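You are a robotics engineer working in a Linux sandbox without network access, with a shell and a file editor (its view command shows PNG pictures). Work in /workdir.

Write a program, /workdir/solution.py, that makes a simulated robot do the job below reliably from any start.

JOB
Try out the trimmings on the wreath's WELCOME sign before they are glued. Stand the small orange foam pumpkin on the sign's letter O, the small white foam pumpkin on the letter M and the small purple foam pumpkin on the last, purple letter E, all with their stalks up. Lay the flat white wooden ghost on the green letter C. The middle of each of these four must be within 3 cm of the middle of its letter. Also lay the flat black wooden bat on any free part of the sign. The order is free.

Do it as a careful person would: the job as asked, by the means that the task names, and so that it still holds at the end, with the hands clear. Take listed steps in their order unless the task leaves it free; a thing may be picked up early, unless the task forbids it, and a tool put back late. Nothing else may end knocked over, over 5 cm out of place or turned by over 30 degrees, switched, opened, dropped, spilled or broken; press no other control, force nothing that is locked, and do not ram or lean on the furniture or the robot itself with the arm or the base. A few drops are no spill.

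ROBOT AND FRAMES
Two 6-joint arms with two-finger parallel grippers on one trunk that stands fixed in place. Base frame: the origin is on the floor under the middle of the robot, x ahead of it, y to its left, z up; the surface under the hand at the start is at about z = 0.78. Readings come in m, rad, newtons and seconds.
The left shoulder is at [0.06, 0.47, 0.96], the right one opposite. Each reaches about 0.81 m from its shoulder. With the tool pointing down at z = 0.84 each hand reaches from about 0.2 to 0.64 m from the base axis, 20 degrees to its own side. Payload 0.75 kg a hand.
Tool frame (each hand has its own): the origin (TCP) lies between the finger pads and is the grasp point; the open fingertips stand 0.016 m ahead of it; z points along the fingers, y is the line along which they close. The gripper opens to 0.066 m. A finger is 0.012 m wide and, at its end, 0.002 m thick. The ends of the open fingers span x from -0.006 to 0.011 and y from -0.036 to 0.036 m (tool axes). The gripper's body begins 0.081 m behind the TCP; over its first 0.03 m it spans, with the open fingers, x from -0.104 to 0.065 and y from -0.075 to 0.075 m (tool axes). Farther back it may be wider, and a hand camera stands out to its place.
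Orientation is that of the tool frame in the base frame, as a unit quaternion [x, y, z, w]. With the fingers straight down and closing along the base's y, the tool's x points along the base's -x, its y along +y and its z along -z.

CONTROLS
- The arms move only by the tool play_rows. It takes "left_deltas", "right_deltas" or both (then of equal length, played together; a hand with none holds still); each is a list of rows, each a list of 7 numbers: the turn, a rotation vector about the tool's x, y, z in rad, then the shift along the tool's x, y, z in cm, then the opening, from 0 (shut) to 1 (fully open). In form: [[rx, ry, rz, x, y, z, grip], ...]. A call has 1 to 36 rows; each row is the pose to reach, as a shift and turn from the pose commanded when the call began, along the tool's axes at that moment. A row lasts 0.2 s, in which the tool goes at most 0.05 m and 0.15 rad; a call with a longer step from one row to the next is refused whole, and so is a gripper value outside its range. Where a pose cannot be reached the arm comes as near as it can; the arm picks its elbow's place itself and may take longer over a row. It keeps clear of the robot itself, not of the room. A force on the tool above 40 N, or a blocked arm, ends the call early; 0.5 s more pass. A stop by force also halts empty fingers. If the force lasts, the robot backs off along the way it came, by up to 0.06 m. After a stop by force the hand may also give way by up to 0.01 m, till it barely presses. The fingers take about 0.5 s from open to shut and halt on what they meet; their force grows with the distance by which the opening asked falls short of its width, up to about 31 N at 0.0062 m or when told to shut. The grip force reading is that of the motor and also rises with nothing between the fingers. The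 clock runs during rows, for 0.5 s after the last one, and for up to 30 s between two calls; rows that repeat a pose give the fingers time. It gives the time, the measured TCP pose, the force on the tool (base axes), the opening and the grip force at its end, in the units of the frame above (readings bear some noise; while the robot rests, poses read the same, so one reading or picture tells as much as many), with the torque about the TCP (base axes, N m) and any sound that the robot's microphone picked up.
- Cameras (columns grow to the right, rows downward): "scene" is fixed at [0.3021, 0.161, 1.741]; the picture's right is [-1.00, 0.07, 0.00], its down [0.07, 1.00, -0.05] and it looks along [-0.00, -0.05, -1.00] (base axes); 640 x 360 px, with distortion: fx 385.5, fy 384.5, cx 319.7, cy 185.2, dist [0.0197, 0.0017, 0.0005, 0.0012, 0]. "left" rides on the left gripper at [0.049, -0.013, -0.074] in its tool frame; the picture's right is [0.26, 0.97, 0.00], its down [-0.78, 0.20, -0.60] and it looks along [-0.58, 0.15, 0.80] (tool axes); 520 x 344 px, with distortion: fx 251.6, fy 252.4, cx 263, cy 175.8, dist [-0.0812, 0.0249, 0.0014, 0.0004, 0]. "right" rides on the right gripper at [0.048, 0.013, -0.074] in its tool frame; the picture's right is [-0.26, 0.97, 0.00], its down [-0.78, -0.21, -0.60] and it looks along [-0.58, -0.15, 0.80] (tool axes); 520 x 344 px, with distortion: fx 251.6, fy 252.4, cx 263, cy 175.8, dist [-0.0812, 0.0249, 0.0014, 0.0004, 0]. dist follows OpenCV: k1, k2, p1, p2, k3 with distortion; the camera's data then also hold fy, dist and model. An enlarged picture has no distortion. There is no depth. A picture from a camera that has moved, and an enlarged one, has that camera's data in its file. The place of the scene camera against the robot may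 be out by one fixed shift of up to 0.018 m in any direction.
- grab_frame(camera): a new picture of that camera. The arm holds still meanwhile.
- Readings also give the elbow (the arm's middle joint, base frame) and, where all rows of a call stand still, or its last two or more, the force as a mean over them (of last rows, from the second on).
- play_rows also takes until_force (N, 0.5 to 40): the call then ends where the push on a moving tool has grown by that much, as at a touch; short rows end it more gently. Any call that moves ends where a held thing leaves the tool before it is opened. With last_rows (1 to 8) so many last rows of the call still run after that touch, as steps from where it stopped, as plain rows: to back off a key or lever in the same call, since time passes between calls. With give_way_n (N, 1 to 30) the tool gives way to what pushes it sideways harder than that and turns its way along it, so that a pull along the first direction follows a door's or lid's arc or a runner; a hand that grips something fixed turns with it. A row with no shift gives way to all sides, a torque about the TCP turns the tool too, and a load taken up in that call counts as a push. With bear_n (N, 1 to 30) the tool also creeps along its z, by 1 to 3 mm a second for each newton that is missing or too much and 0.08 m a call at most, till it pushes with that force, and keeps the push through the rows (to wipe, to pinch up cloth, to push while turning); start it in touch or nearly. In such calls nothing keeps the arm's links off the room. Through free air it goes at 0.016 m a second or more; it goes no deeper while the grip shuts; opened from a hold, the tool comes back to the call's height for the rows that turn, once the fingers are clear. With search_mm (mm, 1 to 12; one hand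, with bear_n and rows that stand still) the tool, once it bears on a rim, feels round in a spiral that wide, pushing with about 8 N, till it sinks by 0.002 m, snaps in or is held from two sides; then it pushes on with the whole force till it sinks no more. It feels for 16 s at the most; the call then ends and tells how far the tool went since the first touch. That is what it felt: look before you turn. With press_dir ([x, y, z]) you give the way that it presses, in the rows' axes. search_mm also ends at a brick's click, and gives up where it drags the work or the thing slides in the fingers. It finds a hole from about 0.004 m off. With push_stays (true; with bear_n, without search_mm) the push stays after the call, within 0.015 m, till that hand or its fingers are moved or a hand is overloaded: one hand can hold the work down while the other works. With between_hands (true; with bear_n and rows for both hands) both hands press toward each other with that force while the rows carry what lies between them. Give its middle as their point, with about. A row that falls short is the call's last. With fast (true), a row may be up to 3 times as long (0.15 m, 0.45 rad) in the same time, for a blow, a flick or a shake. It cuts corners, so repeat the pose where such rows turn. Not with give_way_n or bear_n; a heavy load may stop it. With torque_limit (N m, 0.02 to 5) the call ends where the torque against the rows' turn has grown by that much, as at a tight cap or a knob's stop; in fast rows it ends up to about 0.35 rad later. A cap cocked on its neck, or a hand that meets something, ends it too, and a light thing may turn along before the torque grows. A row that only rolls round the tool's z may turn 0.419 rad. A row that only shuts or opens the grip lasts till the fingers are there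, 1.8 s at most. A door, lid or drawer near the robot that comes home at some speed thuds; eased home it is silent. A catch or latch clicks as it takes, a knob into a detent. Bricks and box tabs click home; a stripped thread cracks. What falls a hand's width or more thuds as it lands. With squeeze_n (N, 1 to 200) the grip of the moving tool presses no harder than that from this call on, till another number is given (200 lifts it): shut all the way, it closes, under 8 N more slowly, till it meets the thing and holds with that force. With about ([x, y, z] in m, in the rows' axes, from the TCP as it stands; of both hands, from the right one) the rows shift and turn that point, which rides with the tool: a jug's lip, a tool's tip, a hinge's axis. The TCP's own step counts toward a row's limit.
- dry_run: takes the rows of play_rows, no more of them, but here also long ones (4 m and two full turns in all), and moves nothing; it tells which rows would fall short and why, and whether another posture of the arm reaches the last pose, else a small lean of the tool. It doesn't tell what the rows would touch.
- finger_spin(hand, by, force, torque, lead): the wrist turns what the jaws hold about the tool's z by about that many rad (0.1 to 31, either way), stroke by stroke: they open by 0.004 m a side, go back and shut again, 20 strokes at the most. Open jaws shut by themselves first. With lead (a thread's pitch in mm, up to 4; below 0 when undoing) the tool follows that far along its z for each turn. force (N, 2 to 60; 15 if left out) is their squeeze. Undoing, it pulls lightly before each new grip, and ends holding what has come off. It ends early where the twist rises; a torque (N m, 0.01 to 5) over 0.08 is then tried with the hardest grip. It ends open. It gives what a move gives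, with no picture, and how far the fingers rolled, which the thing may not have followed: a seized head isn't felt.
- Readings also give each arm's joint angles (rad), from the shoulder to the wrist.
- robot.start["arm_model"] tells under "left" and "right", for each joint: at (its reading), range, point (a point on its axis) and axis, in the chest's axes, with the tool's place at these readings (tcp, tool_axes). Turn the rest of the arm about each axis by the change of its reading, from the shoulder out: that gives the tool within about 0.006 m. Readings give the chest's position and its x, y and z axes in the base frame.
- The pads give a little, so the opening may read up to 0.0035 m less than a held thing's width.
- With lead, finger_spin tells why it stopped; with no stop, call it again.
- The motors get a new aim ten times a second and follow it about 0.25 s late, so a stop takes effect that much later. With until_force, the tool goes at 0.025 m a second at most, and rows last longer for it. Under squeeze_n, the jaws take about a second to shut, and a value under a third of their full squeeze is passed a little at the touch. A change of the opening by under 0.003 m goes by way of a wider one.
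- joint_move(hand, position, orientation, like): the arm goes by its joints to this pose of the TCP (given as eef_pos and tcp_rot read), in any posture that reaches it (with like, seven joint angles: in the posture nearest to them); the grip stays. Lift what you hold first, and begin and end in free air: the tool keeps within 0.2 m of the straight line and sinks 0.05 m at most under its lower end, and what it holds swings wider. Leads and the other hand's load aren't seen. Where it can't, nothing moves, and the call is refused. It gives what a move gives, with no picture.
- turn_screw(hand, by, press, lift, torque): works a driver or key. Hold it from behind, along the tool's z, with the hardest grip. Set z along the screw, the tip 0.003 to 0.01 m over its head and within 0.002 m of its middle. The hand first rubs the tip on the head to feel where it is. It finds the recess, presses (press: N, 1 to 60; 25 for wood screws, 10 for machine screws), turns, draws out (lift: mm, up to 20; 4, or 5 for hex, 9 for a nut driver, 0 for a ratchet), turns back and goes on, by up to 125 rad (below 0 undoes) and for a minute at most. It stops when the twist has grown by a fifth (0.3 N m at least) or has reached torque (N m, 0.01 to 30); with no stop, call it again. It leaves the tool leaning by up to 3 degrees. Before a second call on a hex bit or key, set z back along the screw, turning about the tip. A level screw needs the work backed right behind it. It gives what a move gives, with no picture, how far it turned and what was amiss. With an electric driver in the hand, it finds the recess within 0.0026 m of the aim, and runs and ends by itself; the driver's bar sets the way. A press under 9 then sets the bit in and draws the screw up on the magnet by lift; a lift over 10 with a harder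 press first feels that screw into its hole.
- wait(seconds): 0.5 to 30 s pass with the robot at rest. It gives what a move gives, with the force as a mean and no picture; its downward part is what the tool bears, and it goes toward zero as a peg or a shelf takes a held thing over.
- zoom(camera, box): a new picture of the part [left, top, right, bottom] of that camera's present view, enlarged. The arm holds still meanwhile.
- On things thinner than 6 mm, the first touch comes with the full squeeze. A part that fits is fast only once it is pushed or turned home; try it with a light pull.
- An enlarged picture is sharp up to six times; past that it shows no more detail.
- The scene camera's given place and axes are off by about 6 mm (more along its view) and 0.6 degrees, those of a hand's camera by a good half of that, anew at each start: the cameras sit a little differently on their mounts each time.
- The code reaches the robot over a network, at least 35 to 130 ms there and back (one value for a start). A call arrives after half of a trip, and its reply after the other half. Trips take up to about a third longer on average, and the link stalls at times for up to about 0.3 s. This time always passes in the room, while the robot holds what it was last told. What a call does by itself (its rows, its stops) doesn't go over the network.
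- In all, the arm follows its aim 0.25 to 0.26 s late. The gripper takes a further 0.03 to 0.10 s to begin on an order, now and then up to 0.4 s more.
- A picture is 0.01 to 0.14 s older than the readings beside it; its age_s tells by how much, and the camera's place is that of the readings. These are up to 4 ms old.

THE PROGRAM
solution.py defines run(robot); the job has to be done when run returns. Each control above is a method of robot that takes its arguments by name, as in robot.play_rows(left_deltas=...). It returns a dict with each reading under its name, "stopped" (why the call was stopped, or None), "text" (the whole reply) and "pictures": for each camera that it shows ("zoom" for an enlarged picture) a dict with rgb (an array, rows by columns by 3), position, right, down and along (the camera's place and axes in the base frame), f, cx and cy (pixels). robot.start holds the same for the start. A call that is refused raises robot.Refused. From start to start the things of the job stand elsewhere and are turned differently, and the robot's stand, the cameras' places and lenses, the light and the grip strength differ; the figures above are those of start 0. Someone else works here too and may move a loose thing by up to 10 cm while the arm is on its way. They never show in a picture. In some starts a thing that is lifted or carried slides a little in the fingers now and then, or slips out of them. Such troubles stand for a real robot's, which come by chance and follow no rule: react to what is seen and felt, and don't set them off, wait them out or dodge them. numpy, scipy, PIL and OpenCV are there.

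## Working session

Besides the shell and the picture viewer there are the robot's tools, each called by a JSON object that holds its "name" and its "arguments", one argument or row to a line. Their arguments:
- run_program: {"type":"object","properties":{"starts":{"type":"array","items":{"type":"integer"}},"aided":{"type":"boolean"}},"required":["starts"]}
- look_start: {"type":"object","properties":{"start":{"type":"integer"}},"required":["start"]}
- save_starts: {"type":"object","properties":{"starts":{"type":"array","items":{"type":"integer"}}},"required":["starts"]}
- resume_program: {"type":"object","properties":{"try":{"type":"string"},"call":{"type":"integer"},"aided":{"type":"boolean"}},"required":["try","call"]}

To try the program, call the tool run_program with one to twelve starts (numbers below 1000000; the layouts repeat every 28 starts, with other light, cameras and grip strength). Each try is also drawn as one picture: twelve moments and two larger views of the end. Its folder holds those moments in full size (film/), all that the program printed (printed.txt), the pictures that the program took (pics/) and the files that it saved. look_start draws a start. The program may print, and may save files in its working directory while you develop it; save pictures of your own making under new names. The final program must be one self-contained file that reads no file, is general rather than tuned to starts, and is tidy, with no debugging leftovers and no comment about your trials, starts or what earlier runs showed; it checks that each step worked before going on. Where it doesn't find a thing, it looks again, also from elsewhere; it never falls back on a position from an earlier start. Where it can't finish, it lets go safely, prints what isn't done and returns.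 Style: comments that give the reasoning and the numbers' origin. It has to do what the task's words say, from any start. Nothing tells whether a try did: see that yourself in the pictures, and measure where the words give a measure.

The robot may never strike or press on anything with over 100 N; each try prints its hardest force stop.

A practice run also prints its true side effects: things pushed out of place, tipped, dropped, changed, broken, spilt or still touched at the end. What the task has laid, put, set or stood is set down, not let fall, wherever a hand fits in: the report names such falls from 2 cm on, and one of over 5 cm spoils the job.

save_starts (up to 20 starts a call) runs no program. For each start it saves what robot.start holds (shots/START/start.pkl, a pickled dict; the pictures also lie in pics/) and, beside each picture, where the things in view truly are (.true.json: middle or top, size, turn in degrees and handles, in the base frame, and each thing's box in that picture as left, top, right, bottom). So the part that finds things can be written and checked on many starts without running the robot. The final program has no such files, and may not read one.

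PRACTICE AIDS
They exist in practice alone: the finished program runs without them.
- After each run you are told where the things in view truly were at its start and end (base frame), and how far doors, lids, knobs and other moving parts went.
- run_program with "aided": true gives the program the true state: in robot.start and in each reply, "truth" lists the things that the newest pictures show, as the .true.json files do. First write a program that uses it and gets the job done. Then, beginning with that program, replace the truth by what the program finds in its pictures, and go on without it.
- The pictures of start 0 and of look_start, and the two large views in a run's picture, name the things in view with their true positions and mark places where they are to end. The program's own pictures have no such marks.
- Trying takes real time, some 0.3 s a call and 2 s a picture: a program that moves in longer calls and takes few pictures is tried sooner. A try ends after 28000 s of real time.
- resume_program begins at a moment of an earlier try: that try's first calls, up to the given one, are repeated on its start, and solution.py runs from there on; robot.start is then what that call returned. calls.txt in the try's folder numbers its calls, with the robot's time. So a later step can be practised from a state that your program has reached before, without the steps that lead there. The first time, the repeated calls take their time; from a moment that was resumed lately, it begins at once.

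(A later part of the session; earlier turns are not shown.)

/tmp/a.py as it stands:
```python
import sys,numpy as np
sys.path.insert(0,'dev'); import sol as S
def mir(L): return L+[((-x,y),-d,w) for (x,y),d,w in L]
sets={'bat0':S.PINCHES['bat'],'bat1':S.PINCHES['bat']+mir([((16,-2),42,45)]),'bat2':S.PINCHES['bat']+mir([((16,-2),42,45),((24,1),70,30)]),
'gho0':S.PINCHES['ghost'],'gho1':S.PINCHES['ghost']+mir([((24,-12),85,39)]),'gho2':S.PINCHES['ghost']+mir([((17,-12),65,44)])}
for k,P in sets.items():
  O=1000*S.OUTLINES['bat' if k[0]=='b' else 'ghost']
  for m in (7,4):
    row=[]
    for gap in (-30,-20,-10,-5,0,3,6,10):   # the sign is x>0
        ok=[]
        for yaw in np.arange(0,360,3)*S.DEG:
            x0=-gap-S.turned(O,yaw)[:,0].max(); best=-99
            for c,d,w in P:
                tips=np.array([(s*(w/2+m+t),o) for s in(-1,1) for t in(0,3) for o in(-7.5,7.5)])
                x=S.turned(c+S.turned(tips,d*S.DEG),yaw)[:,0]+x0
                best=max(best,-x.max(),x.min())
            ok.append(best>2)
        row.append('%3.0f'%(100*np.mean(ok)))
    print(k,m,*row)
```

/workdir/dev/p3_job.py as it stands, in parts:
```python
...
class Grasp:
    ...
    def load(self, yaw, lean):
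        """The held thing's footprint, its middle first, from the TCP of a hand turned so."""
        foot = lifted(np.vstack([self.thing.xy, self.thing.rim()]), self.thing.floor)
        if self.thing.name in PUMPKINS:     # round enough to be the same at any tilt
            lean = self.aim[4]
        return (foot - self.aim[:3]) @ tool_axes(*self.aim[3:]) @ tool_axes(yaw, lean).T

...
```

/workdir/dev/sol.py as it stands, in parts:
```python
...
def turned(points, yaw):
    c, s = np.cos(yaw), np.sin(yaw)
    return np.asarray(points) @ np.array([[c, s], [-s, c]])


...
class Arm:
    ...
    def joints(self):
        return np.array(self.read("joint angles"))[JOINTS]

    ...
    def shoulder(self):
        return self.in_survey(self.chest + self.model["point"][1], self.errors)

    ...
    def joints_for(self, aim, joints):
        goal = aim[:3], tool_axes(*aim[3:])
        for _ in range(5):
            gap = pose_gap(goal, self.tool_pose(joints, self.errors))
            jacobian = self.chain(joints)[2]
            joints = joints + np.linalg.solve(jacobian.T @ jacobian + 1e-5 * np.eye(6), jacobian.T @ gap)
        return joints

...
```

View /workdir/m.png

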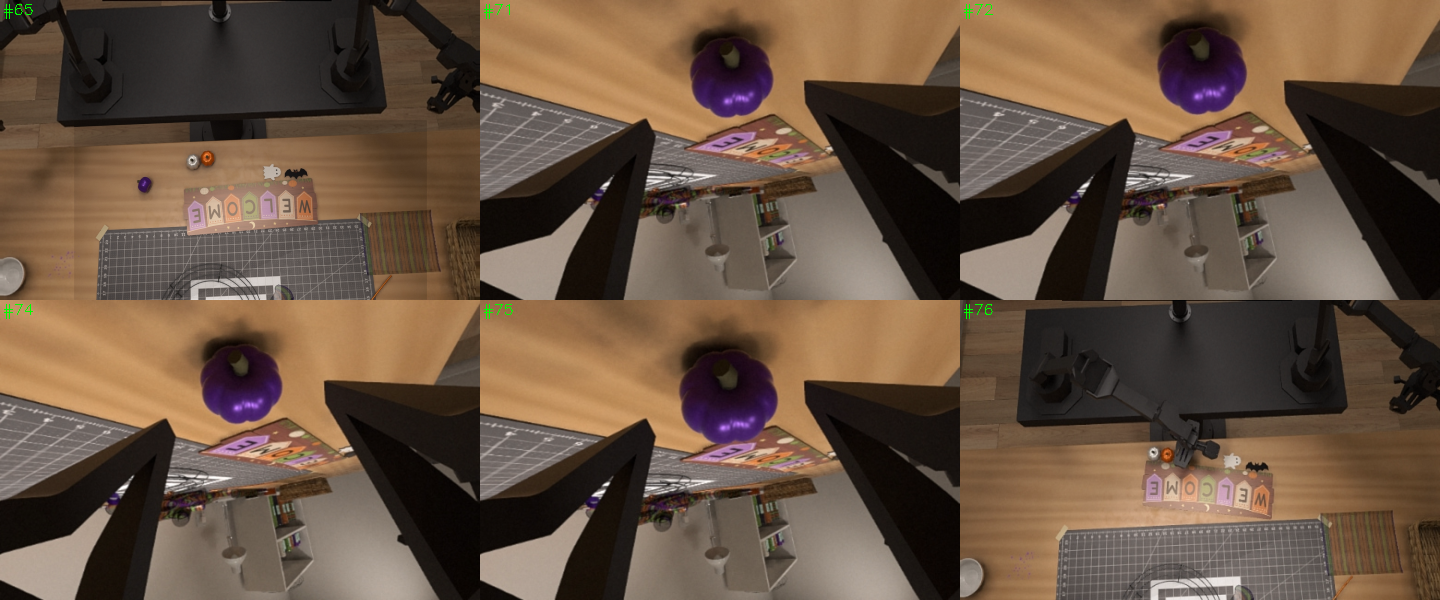

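```bash
cd /workdir; sed -i "s/^sets=.*/sets={'bat0':S.PINCHES['bat'],'bat1':S.PINCHES['bat']+mir([((30,4),90,24),((31,-5),42,27)]),'bat2':S.PINCHES['bat']+mir([((30,4),90,24),((31,-5),42,27),((31,4),-52,36)]),'bat3':S.PINCHES['bat']+mir([((30,4),90,24),((31,-5),42,27),((31,4),-52,36),((0,13),0,13)]),/" /tmp/a.py; python3 /tmp/a.py; cat > /tmp/b.py <<'E'
import sys,pickle,numpy as np
sys.path.insert(0,'dev'); import sol as S
class R: start=pickle.load(open('shots/0/start.pkl','rb'))
a=S.Arm(R,'right'); np.set_printoptions(precision=2)
for z in (0.80,0.87,0.93):
 for lean in (0,20,40):
  for tw in (0,60,120):
    o=''
    for w in (0.3,0.24,0.2,0.16):
        q=a.joints(); aim0=a.aim(); yaw=(30+tw)*S.DEG
        xy=a.shoulder()[:2]+S.turned([w,0],30*S.DEG)+S.turned([0.2*np.sin(lean*S.DEG),0],yaw)
        aim=np.r_[xy,z,yaw,lean*S.DEG]
        for t in np.linspace(0,1,12): q=a.joints_for(aim0+t*(aim-aim0),q)
        o+=' %s'%q[1:5]
    if tw==0 or lean==40: print(z,lean,tw,o)
E
python3 /tmp/b.py; grep -B3 -A1 "out of reach" runs/017_start23/out.txt | cut -c1-150 | grep -v " S " | head -24;  grep -B4 -A1 "out of reach" runs/017_start8/out.txt | cut -c1-150 | tail -6
```

```text
bat0 7  40  53  68  73  80  85  90  99
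bat0 4  43  57  72  77  85  90  98 100
bat1 7  82  75  87  90  98 100 100 100
bat1 4  82  78  88  93 100 100 100 100
bat2 7  82  77  87  90  98 100 100 100
bat2 4  83  78  88  93 100 100 100 100
bat3 7  96  90  96  98 100 100 100 100
bat3 4  96  92  96  99 100 100 100 100
gho0 7  52  53  68  75  92 100 100 100
gho0 4  52  57  72  83 100 100 100 100
gho1 7  88 100 100 100 100 100 100 100
gho1 4  92 100 100 100 100 100 100 100
gho2 7  83  88 100 100 100 100 100 100
gho2 4  83  90 100 100 100 100 100 100
0.8 0 0  [0.21 2.29 0.   0.64] [0.07 2.51 0.   0.56] [-0.02  2.65  0.    0.51] [-0.13  2.79  0.    0.49]
0.8 20 0  [0.25 2.3  0.   0.25] [0.12 2.52 0.   0.16] [0.03 2.66 0.   0.1 ] [-0.06  2.79  0.    0.06]
0.8 40 0  [ 0.36  2.3  -3.14  0.22] [ 0.26  2.52 -3.14  0.34] [ 0.2   2.66 -3.14  0.42] [ 0.15  2.8  -3.14  0.51]
0.8 40 60  [0.36 2.3  1.45 0.59] [0.26 2.52 1.63 0.59] [0.2  2.66 1.75 0.6 ] [0.15 2.8  1.87 0.62]
0.8 40 120  [0.36 2.3  0.72 1.01] [0.26 2.52 0.78 0.92] [0.2  2.67 0.82 0.86] [0.15 2.8  0.88 0.81]
0.87 0 0  [ 0.02  2.23 -0.    0.89] [-0.15  2.44  0.    0.86] [-0.29  2.57  0.    0.87] [-0.44  2.69 -0.    0.9 ]
0.87 20 0  [0.05 2.24 0.   0.5 ] [-0.12  2.45  0.    0.46] [-0.25  2.58  0.    0.46] [-0.4   2.71  0.    0.49]
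0.87 40 0  [0.14 2.28 0.   0.02] [-0.01  2.49 -0.   -0.04] [-0.12  2.63 -0.   -0.06] [-0.25  2.76 -0.   -0.07]
0.87 40 60  [0.14 2.28 1.13 0.66] [-0.01  2.49  1.2   0.64] [-0.12  2.63  1.23  0.63] [-0.25  2.76  1.24  0.63]
0.87 40 120  [0.14 2.28 0.64 1.2 ] [-0.01  2.49  0.66  1.15] [-0.12  2.63  0.66  1.13] [-0.25  2.76  0.66  1.13]
0.93 0 0  [-0.09  2.13 -0.    1.11] [-0.29  2.32 -0.    1.11] [-0.43  2.44 -0.    1.13] [-0.59  2.55 -0.    1.19]
0.93 20 0  [-0.07  2.15  0.    0.72] [-0.27  2.35  0.    0.71] [-0.41  2.47 -0.    0.73] [-0.57  2.58 -0.    0.79]
0.93 40 0  [-0.01  2.21  0.    0.24] [-0.19  2.41  0.    0.22] [-0.33  2.54  0.    0.23] [-0.48  2.66  0.    0.27]
0.93 40 60  [-0.01  2.21  0.91  0.78] [-0.19  2.41  0.93  0.76] [-0.33  2.54  0.92  0.77] [-0.48  2.66  0.89  0.8 ]
0.93 40 120  [-0.01  2.21  0.6   1.38] [-0.19  2.42  0.61  1.36] [-0.33  2.54  0.6   1.37] [-0.49  2.66  0.6   1.4 ]
    move r [ 338. -138.  858.   50.   40.] err [ 0.9  1.   5.8  0.1 -0.8] lead [    2.    -2.    -4. -1164.   -10.  1172.] F [-4.3, -5.8, 5.0] t 638.2
    move r [ 338. -138.  858.   50.   40.] err [ 3.8 -0.8  2.6  0.  -0.8] lead [   16.     2.    16.  1135.   -52. -1118.] F [-0.8, 1.4, 5.9] t 641.5
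  find#99 H white pumpkin [ 372.4 -103.2] yaw -132 score 0.78/0.49 up 0 tilt 49 same 0.00
!! ["right hand out of reach, approached as far as the arm can: row 1 (row 1: the arm can't take that pose from this posture; short by 0.004 m and 0.0
!! ["right hand out of reach, approached as far as the arm can: row 3 (row 3: the arm can't take that pose from this posture; short by 0.028 m and 0.0
!! ["right hand out of reach, approached as far as the arm can: row 2 (row 2: the arm can't take that pose from this posture; short by 0.021 m and 0.0
!! ["right hand out of reach, approached as far as the arm can: row 2 (row 2: the arm can't take that pose from this posture; short by 0.012 m and 0.0
--
plan white pumpkin cost 4.7 right [ 366.2 -104.1  804.2   50.    40. ] relay left
!! ["right hand out of reach, approached as far as the arm can: row 3 (row 3: the arm can't take that pose from this posture; short by 0.013 m and 0.1
    move r [ 220. -700. 1000.  -45.    0.] err [-10.6  -4.8  -2.    4.   -1.1] lead [ -6.   3. -13.  -0.   1.  -6.] F [-5.6, 9.2, -5.7] t 671.5
    move r [ 319. -219.  835.   50.   40.] err [-1.1  0.5 -1.   0.3 -0.3] lead [  3.  -2.   4.  25.   3. -22.] F [1.3, 3.5, 1.9] t 548.2
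  find#85 H purple pumpkin [ 337.6 -197.2] yaw -132 score 1.10/0.37 up 0 tilt 49 same 0.00
    move r [ 338. -197.  804.   50.   40.] err [ 1.9 -0.6  1.5 -0.5  0.2] lead [  4.   2. -12.   7.   6.  -9.] F [-7.5, -6.6, 7.7] t 550.7
  grip purple pumpkin w 46.6 f 10.2 off [2.6 1.9 2.3] F [-4.7, -3.3, 3.3] t 553.4
!! ["right hand out of reach, approached as far as the arm can: row 5 (row 5: the arm can't take that pose from this posture; short by 0.013 m and 0.1
    move r [ 338. -194.  813.   50.   34.] err [ 5.   3.7 12.2 -0.1  1.6] lead [  1.  26.  12.  57.  12. -55.] F [-5.1, -5.7, 4.3] t 557.5
```

```bash
cd /workdir; ls dev; wc -l dev/p*.py; cat dev/p3_job.py
```

```text
bias.py
brief.sh
build.sh
cols.py
crops.py
cues.py
cues2.py
ed.py
edge.py
err.py
errs.pkl
evalshots.py
fit.py
gains.py
geo.py
judge.py
lag.py
overlay.py
p1_see.py
p2_arm.py
p3_job.py
p4_debug.py
pinchfind.py
plan28.py
profile_fit.py
raw.py
rounds.py
showplan.py
sol.py
stretch.py
tips.py
weak.py
x_deck.py
x_lean.py
x_mess.py
x_pinch.py
  396 dev/p1_see.py
  290 dev/p2_arm.py
  592 dev/p3_job.py
   56 dev/p4_debug.py
   26 dev/pinchfind.py
   38 dev/plan28.py
   36 dev/profile_fit.py
 1434 total


# ---------------------------------------------------------------------------
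# Planning. Costs weigh awkwardness: 1 is a slight drawback, 10 a likely collision.
# ---------------------------------------------------------------------------

# Pinches of the flat things between opposite sides of their outlines, the surest first:
# the middle in mm, the closing direction in degrees and the width in mm.
PINCHES = {
    "ghost": [((0, -17), 0, 41),                                # waist
              ((-7, 12), 38, 46), ((7, 12), -38, 46),           # crown and one arm
              ((0, 16), 0, 33)],                                # head
    "bat": [((0, 0), 90, 36), ((20, 2), 90, 32), ((-20, 2), 90, 32)],   # ears and tail, wings
}
HOVER = 0.07                    # backed off this far, the fingertips are clear of any stalk
DECK_FRONT, DECK_TOP = 0.174, 0.834     # of the plate that carries the arms
# A hand that points straight down cannot reach the far letters. With a pumpkin it keeps
# one lean from pick to place, so that the stalk stays up. On a flat thing, tips that lean
# by over 10 degrees find no hold: it is taken upright and put down with one edge first.
LEANS = np.arange(0, 41, 5) * DEG
PINCH_LEANS, TILTS = LEANS[:2], LEANS[:6]
YAWS = np.arange(-180, 180, 10) * DEG
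DETOUR = 2                      # the cost of handling a thing twice


@dataclass
class Grasp:
    """A way for an arm to take a thing."""
    arm: Arm
    thing: Thing
    aim: np.ndarray
    width: float

    @property
    def opening(self):
        """Leaves 7 mm a side for errors of aim, or more round a pumpkin."""
        return self.width + 0.014 if self.thing.name in PINCHES else FULL_OPENING

    def load(self, yaw, lean):
        """The held thing's footprint, its middle first, from the TCP of a hand turned so."""
        foot = lifted(np.vstack([self.thing.xy, self.thing.rim()]), self.thing.floor)
        if self.thing.name in PUMPKINS:     # round enough to be the same at any tilt
            lean = self.aim[4]
        return (foot - self.aim[:3]) @ tool_axes(*self.aim[3:]) @ tool_axes(yaw, lean).T

    def tips(self):
        """The places of the opened fingertips' corners."""
        points = hand_points(self.opening)
        return (self.aim[:3] + points[points[:, 2] > 0.015] @ tool_axes(*self.aim[3:]).T)[:, :2]

    def leans(self):
        """The leans with which the thing can be put down."""
        if self.thing.name in PINCHES:
            return self.aim[4] + TILTS
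        if not self.thing.tilt:
            return [self.aim[4]]
        # Leaning on raises a stalk that points ahead, straightening up one that points back.
        # The whole range of leans takes a tipped pumpkin from one of its rests to the next.
        return [LEANS[-1] if np.cos(self.thing.yaw - self.aim[3]) > 0 else LEANS[0]]

    def parked_at(self, place):
        """The thing as it will be once it is put down on the table with this aim."""
        return replace(self.thing, xy=place[:2] + self.load(*place[3:])[0, :2],
                       yaw=self.thing.yaw + place[3] - self.aim[3], tilt=0, floor=TABLE)

    def resembles(self, other):
        return (self.arm is other.arm and length(self.aim[:2] - other.aim[:2]) < 0.015
                and abs(wrapped(self.aim[3] - other.aim[3])) < 20 * DEG)


def grasps(arm, thing, lean):
    """All ways to take the thing with this lean, each with its own cost."""
    if thing.name in PUMPKINS:
        for yaw in YAWS:
            # The tips reach 13 mm past the widest girth and stay 7 mm off the floor.
            middle = np.r_[thing.xy, thing.floor + PUMPKIN_MIDDLE]
            tcp = middle - tool_axes(yaw, lean) @ [0.003, 0, 0.003]
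            grasp = Grasp(arm, thing, arm.aim_at(tcp, yaw, lean), 2 * PUMPKIN_RADIUS)
            needed = turned([min(thing.tilt, LEANS[-1]), 0], thing.yaw - yaw)
            yield 6 * length(needed - [grasp.leans()[0] - lean, 0]), grasp
        return
    for rank, (middle, direction, width) in enumerate(PINCHES[thing.name]):
        for yaw in thing.yaw + (direction + np.array([-90, 90])) * DEG:
            # The very tips hold it, their lowest corners on the floor.
            axes = tool_axes(yaw, lean)
            tcp = np.r_[thing.to_world(np.array(middle) / 1000) - (axes @ [0.004, 0, 0.015])[:2],
                        thing.floor - (axes @ TIP_CORNER)[2]]
            grasp = Grasp(arm, thing, arm.aim_at(tcp, yaw, lean), width / 1000)
            yield (rank + 1) // 2 + 5 * lean, grasp


def hand_points(opening):
    """Points on the hand in the tool frame. From its tip a finger grows to 55 by 26 mm
    within 60 mm; behind the fingers come the rail, the camera and the body."""
    points = [(x, side * (opening / 2 + y), 0.016 - 0.06 * t)
              for t in np.linspace(0, 1, 7) for side in (-1, 1)
              for x in (-0.005 - 0.024 * t, 0.002, 0.010 + 0.016 * t)
              for y in (0, 0.003 + 0.023 * t)]
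    points += [(x, y, -0.081) for x in (-0.03, 0.02) for y in (-0.075, 0.075)]
    points += [(x, y, z) for x, z in ((0.06, -0.066), (-0.104, -0.081)) for y in (-0.025, 0.025)]
    return np.array(points)


def backed_off(aim, distance):
    return aim - np.r_[distance * tool_axes(*aim[3:])[:, 2], 0, 0]


def crowding(gap, wanted):
    """A cost that is nothing with the wanted room and 10 at a touch."""
    return 10 * np.maximum(0, 1 - gap / wanted) ** 2


def cheapest(options):
    return min(options, key=lambda option: option[0])


@dataclass
class Surroundings:
    """All that the move of one trimming has to respect, and the plans made from it."""
    sign: Thing
    others: list        # the other trimmings
    edge: float         # the x of the table's near edge
    failed: list        # grasps of this trimming that have come to nothing

    def clearance(self, points):
        """For each set of points, its least distance from the other trimmings."""
        gap = np.ones(points.shape[:-1])
        for thing in self.others:
            if thing.name in PUMPKINS:      # with its stalk, a pumpkin about fills a ball
                middle = np.r_[thing.xy, thing.floor + 0.021]
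                gap = np.minimum(gap, length(points - middle) - PUMPKIN_RADIUS - 0.002)
            else:                           # a flat thing only hinders what is as low as itself
                low = points[..., 2] < thing.floor + PLY
                gap = np.minimum(gap, np.where(low, -thing.inset(points[..., :2]), 1))
        return gap.min(axis=-1)

    def floor_room(self, points, floor):
        """How far points lie within the sign's face, or within the bare table."""
        inset = self.sign.inset(points)
        return inset if floor == SIGN_FACE else np.minimum(-inset, points[..., 0] - self.edge)

    def free_room(self, rims, floor):
        """How far each rim keeps from the floor's edges and from the other trimmings."""
        rooms = [self.floor_room(rims, floor)] + [-other.inset(rims) for other in self.others]
        return np.min(rooms, axis=(0, -1))

    def hand_cost(self, grasp, tcps, yaw, lean):
        """How awkward it is to have the opened hand at each of these places."""
        arm, axes = grasp.arm, tool_axes(yaw, lean)
        twist = wrapped(yaw - arm.heading(tcps[:, :2]))
        wrist = tcps + [0, 0, HOVER / 2] - HAND_LENGTH * axes[:, 2] - arm.shoulder()
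        hand = tcps[:, None] + hand_points(grasp.opening) @ axes.T
        # The robot keeps its fingers off the deck as if they were fully open.
        wide = tcps[:, None] + hand_points(FULL_OPENING) @ axes.T - arm.errors[SHIFT]
        off_deck = np.maximum(wide[..., 0] - DECK_FRONT, wide[..., 2] - DECK_TOP).min(axis=-1)
        cost = (0.3 * twist ** 2 + crowding(self.clearance(hand), 0.018)
                + crowding(off_deck, 0.02) + crowding(REACH - length(wrist), 0.035))
        # Nearer than 0.16 m the hand meets the arm's own base; the wrist rolls 135 degrees
        # either way with room to spare.
        possible = ((length(wrist) < REACH) & (length(wrist[:, :2]) > 0.16)
                    & (np.abs(twist) < 135 * DEG))
        return np.where(possible, cost, np.inf)

    def plan_pick(self, arm, thing, lean, like=None):
        """The cost of the best grasp with this lean, by preference one like `like`, and it."""
        options = []
        for cost, grasp in grasps(arm, thing, lean):
            cost += self.hand_cost(grasp, grasp.aim[None, :3], *grasp.aim[3:])[0]
            cost += sum(grasp.resembles(other) + 0.5 * (other.arm is arm) for other in self.failed)
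            if like:
                cost += abs(grasp.aim[3] - like.aim[3]) + 3 * (not grasp.resembles(like))
            if thing.name in PINCHES:
                # Both tips must come down on the floor that the thing lies on.
                room = self.floor_room(grasp.tips(), thing.floor).min()
                cost += np.interp(room, [-0.015, 0, 0.008], [6, 3, 0])
            options.append((cost, grasp))
        return cheapest(options)

    def plan_place(self, grasp, relay):
        """The cost and aim for putting the thing down: on its letter or a free part of the
        sign, or, if the arm `relay` is to take it on, on the table in front of the sign."""
        name, floor = grasp.thing.name, TABLE if relay else SIGN_FACE
        if relay:
            spots = grid([(self.edge + 0.03, -0.3), (self.sign.xy[0] - 0.07, 0.3)], 0.02)
        elif name in GOALS:
            spots = self.sign.to_world(GOALS[name])
        else:
            spots = self.sign.to_world(grid([(-0.2, -0.03), (0.201, 0.031)], 0.015))
        spots, options = spots.reshape(-1, 2), [(np.inf, None)]
        for yaw, lean in product(YAWS, grasp.leans()) if len(spots) else ():
            load = grasp.load(yaw, lean)
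            tcps = lifted(spots - load[0, :2], floor - load[:, 2].min())
            room = self.free_room(tcps[:, None, :2] + load[:, :2], floor)
            # The letters are so close together that a neighbour's box may just be touched.
            cost = crowding(room, 0.03) if len(spots) > 1 else crowding(room + 0.01, 0.015)
            cost += self.hand_cost(grasp, tcps, yaw, lean)
            cost += 0.1 * abs(wrapped(yaw - grasp.aim[3]))
            if name in PINCHES:
                cost += 4 * (lean - grasp.aim[4])
            if relay:                       # 0.5 m is an easy reach with any lean
                cost += 10 * np.abs(length(spots - relay.shoulder()[:2]) - 0.5)
            options.append((cost.min(), grasp.arm.aim_at(tcps[cost.argmin()], yaw, lean)))
        return cheapest(options)

    def plan_trip(self, arm, thing, relay):
        """The cost, grasp and place of the best way for one arm to move the thing."""
        options = [(np.inf, None, None)]
        for lean in PINCH_LEANS if thing.name in PINCHES else LEANS:
            pick_cost, grasp = self.plan_pick(arm, thing, lean)
            pick_cost += 0 if thing.tilt else 2 * lean + crowding(45 * DEG - lean, 22 * DEG)
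            if pick_cost < cheapest(options)[0]:
                place_cost, place = self.plan_place(grasp, relay)
                options.append((pick_cost + place_cost, grasp, place))
        return cheapest(options)

    def plan_move(self, arms, thing):
        """The cost, the grasp and the relay arm (or None) for a thing's next move. A stop on
        the table serves to change hands, and to set a tipped pumpkin upright."""
        options = [(np.inf, None, None)]
        for relay, arm in product(arms if thing.tilt else (None, *arms), arms):
            if relay and cheapest(options)[0] < DETOUR:
                break
            cost, grasp, place = self.plan_trip(arm, thing, relay)
            if relay and grasp:
                cost += DETOUR + self.plan_trip(relay, grasp.parked_at(place), None)[0]
            options.append((cost, grasp, relay))
        return cheapest(options)

    def plan_carry(self, grasp, start, place):
        """Aims from start to above place. The load keeps low and off the table's edge, so
        that it comes to no harm if it slips. So it goes round the pumpkins, and over them
        only where there is no way round."""
        hand, options = hand_points(grasp.width), []
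        parts = np.linspace(0, 1, 25)[:, None]
        line = start + parts * (place - start)
        loads = np.array([grasp.load(*aim[3:]) for aim in line])
        points = np.concatenate([loads, [hand @ tool_axes(*aim[3:]).T for aim in line]], axis=1)
        shifts = grid(around(np.zeros(2), 0.121), 0.03).reshape(-1, 2)
        for (height, cost), shift in product(((0.022, 0), (0.07, 5)), shifts):
            way = line.copy()
            way[:, :2] += (1 - abs(2 * parts - 1)) * shift
            way[:, 2] = TABLE + height - loads[..., 2].min(axis=1)
            tight = crowding(self.clearance(way[:, None, :3] + points), 0.02)
            # The ends are as tight as they must be; the way between can be chosen.
            cost += tight[1:-1].max() + tight.mean() - max(tight[0], tight[-1])
            cost += length(np.diff(way[:, :2], axis=0)).sum()
            cost += 0.3 * crowding(way[:, 0] - self.edge, 0.05).mean()
            # The wreath lies 0.1 m and more beyond the middle of the sign.
            cost += 100 * max(0, way[12, 0] - max(start[0], place[0], self.sign.xy[0]) - 0.07)
            cost += 100 * length(grasp.arm.within_reach(way[12]) - way[12])
            options.append((cost, way[::12]))
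        return cheapest(options)[1]


# ---------------------------------------------------------------------------
# The job
# ---------------------------------------------------------------------------

# Halfway between what a trimming scores and what look-alikes on the table score.
LEAST_SCORE = {"ghost": 0.7, "bat": 0.7, **dict.fromkeys(PUMPKINS, 0.85)}
NEAR_ENOUGH = 0.016             # of the 30 mm allowed, the rest is left for errors of sight
MOST_TRIES = 8                  # for each trimming


class Job:
    def __init__(self, robot):
        self.robot = robot
        self.arms = Arm(robot, "left"), Arm(robot, "right")
        self.sign = None
        self.bare_sign = None           # the first survey, and the sign's place in it
        self.things = {}                # the trimmings found in this round
        self.expected = {}              # where each was last seen or put down
        self.edge = None
        self.failed = {name: [] for name in TRIMMINGS}
        self.tries = dict.fromkeys(TRIMMINGS, 0)
< truncated lines 321-323 >
...ues() if thing.name != name]
        return Surroundings(self.sign, others, self.edge, self.failed[name])

    def overview(self):
        return View.of(self.robot.grab_frame(camera="scene")["pictures"]["scene"])

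    def sharp_overview(self):
        """The scene picture at 1 mm a pixel, pieced together from enlargements."""
        view = self.overview()
        gain = np.clip((view.position[2] - TABLE) / view.lens[0, 0] / 0.001, 1.5, 5)
        size = np.array(view.rgb.shape[1::-1])
        lens, large = np.diag([gain, gain, 1]) @ view.lens, tuple((size * gain).astype(int))
        maps = cv2.initUndistortRectifyMap(view.lens, view.dist, None, lens, large, cv2.CV_32FC1)
        rgb = cv2.remap(view.rgb, *maps, cv2.INTER_CUBIC, borderMode=cv2.BORDER_REPLICATE)
        # Tiles that overlap by 4 % cover the middle of the work area.
        middle = grid([(0.2, -0.5), (0.66, 0.56)], 0.03).reshape(-1, 2)
        pixels = view.project(lifted(middle, TABLE))
        pixels = pixels[((pixels > 0) & (pixels < size)).all(axis=1)]
        tile = size / gain
        for index in np.unique((pixels - pixels.min(axis=0)) // (0.96 * tile), axis=0):
            corner = np.clip(pixels.min(axis=0) + (0.96 * index - 0.02) * tile, 0, size - tile)
            box = np.r_[corner, corner + tile].astype(int).tolist()
            part = View.of(self.robot.zoom(camera="scene", box=box)["pictures"]["zoom"])
            cv2.warpAffine(part.rgb, (lens @ np.linalg.inv(part.lens))[:2], large, rgb,
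                           borderMode=cv2.BORDER_TRANSPARENT)
        return replace(view, rgb=rgb, lens=lens, dist=np.zeros(5),
                       usable=np.ones(rgb.shape[:2], np.uint8))

    def is_decoy(self, view, thing):
        """Pumpkins are printed on the sign too, and the ghost's round head with its dark
        eyes looks much like the white one."""
        ghost = self.things.get("ghost")
        if thing.name == "white pumpkin" and ghost and length(thing.xy - ghost.xy) < 0.025:
            return True
        if self.sign.inset(thing.xy) < 0:
            return False
        spot = self.sign.to_own(thing.xy)
        debug("same", thing, sign_patch(view, self.sign, spot) @ sign_patch(*self.bare_sign, spot))
        return sign_patch(view, self.sign, spot) @ sign_patch(*self.bare_sign, spot) > 0.6

    def find(self, view, name, area):
        """Look for a trimming in a view, and note where it is."""
        expected = self.expected.get(name)

        def trust(thing):
            # At the expected place a match dulled by glare or shade will do. A tilt has to
            # match clearly better than none, as a letter's stroke can pass for a stalk.
            there = expected is not None and length(thing.xy - expected) < 0.012
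            return thing.score + 0.2 * there - 0.06 * (thing.tilt > 0)

        found = list(candidates(view, name, area, self.sign, expected, self.things.get(name)))
        best = max((thing for thing in found if not self.is_decoy(view, thing)),
                   key=trust, default=None)
        debug("find", view, name, area, dict(self.things, sign=self.sign), sorted(found, key=lambda t: (t is not best, -t.score)))
        if not best or trust(best) < LEAST_SCORE[name]:
            return None
        self.things[name], self.expected[name] = best, best.xy
        return best

    def survey(self):
        """Park the arms, and find the sign in a new sharp overview."""
        for _ in range(3):
            self.clear_hands()
            view = self.sharp_overview()
            self.sign, self.things = find_sign(view, WORK_AREA), {}
            if self.sign:
                return view
        raise Setback("the sign is not to be seen")

    def search(self, name):
        """Look for a trimming with the hand cameras: where it was, then all over the table."""
        spots = [self.expected[name]] if name in self.expected else []
        spots += [np.array([x, side * y]) for side in (1, -1)
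                  for x, y in ((0.28, 0.5), (0.48, 0.5), (0.48, 0.3), (0.48, 0.1), (0.28, 0.1), (0.28, 0.3))]
        for spot in spots:
            arm, idle = self.arms if spot[1] > 0 else self.arms[::-1]
            idle.park()
            # The camera looks ahead of the fingers; from this height it covers 0.3 m.
            yaw = arm.heading(spot)
            back = min(0.07, length(spot - arm.shoulder()[:2]) - 0.2)
            arm.travel(np.r_[spot - turned([back, 0], yaw), TABLE + 0.16, yaw, 0], within=0.05)
            if self.find(arm.look(), name, around(spot, 0.2)):
                return
        raise Setback("it is not to be seen")

    def in_place(self, name):
        thing = self.things.get(name)
        if not thing or thing.tilt:
            return False
        if name in GOALS:
            return length(self.sign.to_own(thing.xy) - GOALS[name]) < NEAR_ENOUGH
        return self.surroundings(name).free_room(thing.rim(), SIGN_FACE) > 0

    def line_up(self, grasp):
        """Come down over the thing in two stages, with the hand camera keeping it in line;
        give the grasp as last seen. At 0.04 m the tips are still above a pumpkin's body."""
        arm, name, lean = grasp.arm, grasp.thing.name, grasp.aim[4]
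        surroundings = self.surroundings(name)
        planned, _ = surroundings.plan_pick(arm, grasp.thing, lean, like=grasp)
        arm.travel(backed_off(grasp.aim, HOVER), within=0.005)
        height = HOVER
        for _ in range(7):
            thing = self.find(arm.look(), name, around(grasp.thing.xy, 0.15))
            if not thing:
                raise Setback("it is no longer where it was")
            cost, grasp = surroundings.plan_pick(arm, thing, lean, like=grasp)
            if cost > planned + 8:
                raise Setback("it has to be taken another way")
            gap = backed_off(grasp.aim, height) - arm.aim()
            if length(gap[:3]) > 0.01 or abs(gap[3]) > 8 * DEG:
                height = HOVER
                arm.travel(backed_off(grasp.aim, height), within=0.005)
            elif height == HOVER:
                height, arm.opening = 0.04, grasp.opening
                arm.go(backed_off(grasp.aim, height), within=0.003, speed=0.08)
            else:
                return grasp
        raise Setback("it does not stay put")

    @staticmethod
    def come_down(grasp):
        """Lower the fingers to where they are to close."""
        arm, aim = grasp.arm, grasp.aim
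        if grasp.thing.name in PINCHES:
            # Only tips that touch the floor catch a 3 mm edge.
            arm.go(backed_off(aim, 0.012), within=0.0025, speed=0.08)
            arm.move(backed_off(aim, 0.002), speed=0.04)
            arm.touch_down(aim[2] - 0.006)
        else:
            arm.move(aim, speed=0.06)
        if arm.aim()[2] > aim[2] + 0.008:
            raise Setback("the fingers met something on the way down")

    def astride(self, grasp):
        """With one tip on the sign and one beside it, a pinch passes over a flat thing."""
        inset = self.sign.inset(grasp.tips()) * (1 if grasp.thing.floor == SIGN_FACE else -1)
        return grasp.thing.name in PINCHES and inset.min() < 0.002

    def slide_clear(self, grasp):
        """Draw a flat thing away from the sign's edge, with the shut fingertips on it."""
        arm, thing = grasp.arm, grasp.thing
        shifts = grid(around(np.zeros(2), 0.06), 0.005).reshape(-1, 2)
        room = self.surroundings(thing.name).free_room(thing.rim() + shifts[:, None], thing.floor)
        shift = shifts[np.argmax(np.minimum(room, 0.02) - 0.2 * length(shifts))]
        arm.grip(0.0, squeeze_n=12)
        self.come_down(replace(grasp, aim=backed_off(grasp.aim, PLY)))
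        # Aimed 3 mm too low, the soft arm bears on it with a few newtons.
        arm.move(arm.aim() + [*shift, -0.003, 0, 0], speed=0.03)
        self.expected[thing.name] = thing.xy + shift
        arm.move(backed_off(arm.aim(), 0.02), speed=0.05)

    def pick_up(self, grasp):
        """Close the fingers on the thing; give the grasp as it has turned out."""
        arm, aim = grasp.arm, grasp.aim
        self.come_down(grasp)
        # 12 N hardly dent the foam; tips on the floor also have its friction to overcome.
        arm.grip(0.0, squeeze_n=22 if grasp.thing.name in PINCHES else 12)
        debug("grip", arm, grasp.thing.name, aim)
        if not self.holds(grasp):
            raise Setback("the fingers missed it")
        return replace(grasp, aim=np.r_[aim[:2], arm.aim()[2], aim[3:]])

    @staticmethod
    def holds(grasp):
        """Fingers that have shut far past the thing's width hold a stalk or a tip at most."""
        arm = grasp.arm
        return (arm.opening == 0 and "left the tool" not in arm.reading["text"]
                and 0.6 * grasp.width < arm.read("gripper_width") < grasp.width + 0.008)

    def carry(self, grasp, relay):
        """Bring the held thing to just above its place."""
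        arm = grasp.arm
        for _ in range(3):
            surroundings = self.surroundings(grasp.thing.name)
            cost, place = surroundings.plan_place(grasp, relay)
            if not np.isfinite(cost):
                raise Setback("its place has got out of reach")
            arm.go(*surroundings.plan_carry(grasp, arm.aim(), place), within=0.004, speed=0.1)
            debug("grip", arm, grasp.thing.name, place)
            if not self.holds(grasp):
                raise Setback("it slipped out of the fingers")
            if not self.follow_sign():
                return

    def follow_sign(self):
        """Tell whether the sign has been moved; if so, note where it and its load now are.
        The arm hides only a part of it."""
        old, new = self.sign, find_sign(self.overview(), around(self.sign.xy, 0.36), radius=0.12)
        if not new or length(new.to_world(LETTERS) - old.to_world(LETTERS)).max() < 0.008:
            return False
        for thing in self.things.values():
            if thing.floor > TABLE:
                self.things[thing.name] = replace(thing, xy=new.to_world(old.to_own(thing.xy)),
                                                  yaw=thing.yaw + new.yaw - old.yaw)
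        self.sign = new
        return True

    def set_down(self, grasp):
        """Lower the held thing onto what is below it."""
        arm, here = grasp.arm, grasp.arm.aim()
        load = here[:3] + grasp.load(*here[3:])
        self.expected[grasp.thing.name] = load[0, :2]
        floor = SIGN_FACE if self.sign.inset(load[:, :2]).max() > 0 else TABLE
        rest = here[2] + floor - load[:, 2].min()
        if grasp.thing.name in PINCHES:
            # Fingertips that opened while touching the sign would drag it along.
            arm.move(np.r_[here[:2], rest + 0.003, here[3:]], speed=0.05)
        else:
            # It may have slid down in the fingers, so the last of the way is felt for.
            arm.move(np.r_[here[:2], rest + 0.006, here[3:]], speed=0.05)
            arm.touch_down(rest - 0.006)

    def let_go(self, grasp):
        """Set down what the hand may hold, open the fingers and draw back."""
        arm = grasp.arm
        try:
            if self.holds(grasp):
                self.set_down(grasp)
        finally:
            arm.grip(grasp.opening)
            debug("grip", arm, grasp.thing.name, arm.aim())
            arm.go(arm.aim() + [0, 0, HOVER, 0, 0], within=0.03, speed=0.08)

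    def fetch(self, grasp, relay):
        try:
            grasp = self.line_up(grasp)
            try:
                if self.astride(grasp):
                    self.slide_clear(grasp)
                else:
                    grasp = self.pick_up(grasp)
                    self.carry(grasp, relay)
            finally:
                self.let_go(grasp)
        except Setback:
            self.failed[grasp.thing.name].append(grasp)
            raise

    def clear_hands(self):
        for arm in self.arms:
            for _ in range(3):
                try:
                    arm.park()
                    break
                except Setback as setback:
                    print(f"Parking the {arm.side} hand: {setback}")

    def calibrate(self):
        """Fit both arms to a survey during which the sign has stayed put; give the next."""
        view = self.survey()
        self.bare_sign, self.edge = (view, self.sign), table_edge(view, self.sign)
        debug("edge", self.edge)
        for _ in range(3):
            sign, fitted = self.sign, True
            for arm in self.arms:
                try:
                    arm.calibrate(view, sign)
                except Setback as setback:
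                    print(f"Calibrating the {arm.side} arm: {setback}")
                    fitted = False
                self.clear_hands()
            view = self.survey()
            if fitted and length(sign.to_world(LETTERS) - self.sign.to_world(LETTERS)).max() < 0.006:
                break
        return view

    def next_move(self, names):
        """The grasp and relay for the trimming whose turn it is, unless that one is hemmed
        in (a cost over 7) or has failed again and again."""
        best = np.inf, None, None
        for name in names:
            turn = 0.5 * TRIMMINGS.index(name) + max(0, self.tries[name] - 3)
            if turn < best[0]:
                cost, grasp, relay = self.surroundings(name).plan_move(self.arms, self.things[name])
                debug("plan", name, cost, grasp and grasp.arm, grasp and grasp.aim, relay)
                best = cheapest([best, (turn + max(0, cost - 7), grasp, relay)])
        return best[1:]

    def work(self):
        view = self.calibrate()
        while True:
            for name in TRIMMINGS:
                self.find(view, name, WORK_AREA)
            for name in TRIMMINGS:
                if name not in self.things and self.tries[name] < MOST_TRIES:
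                    try:
                        self.search(name)
                    except Setback as setback:
                        print(f"Looking for the {name}: {setback}")
                        self.tries[name] += 3
                    self.clear_hands()
            grasp, relay = self.next_move([name for name in self.left_to_do() if name in self.things
                                           and self.tries[name] < MOST_TRIES])
            if not grasp:
                return
            self.tries[grasp.thing.name] += 1
            try:
                self.fetch(grasp, relay)
            except Setback as setback:
                print(f"Fetching the {grasp.thing.name}: {setback}")
            view = self.survey()

    def left_to_do(self):
        return [name for name in TRIMMINGS if not self.in_place(name)]


def run(robot):
    job = Job(robot)
    try:
        job.work()
    except (Setback, robot.Refused) as trouble:
        print(f"Stopping: {trouble}")
        job.clear_hands()
    left = job.left_to_do()
    print("Not in place: " + ", ".join(left) if left else "All five trimmings are in place.")
```

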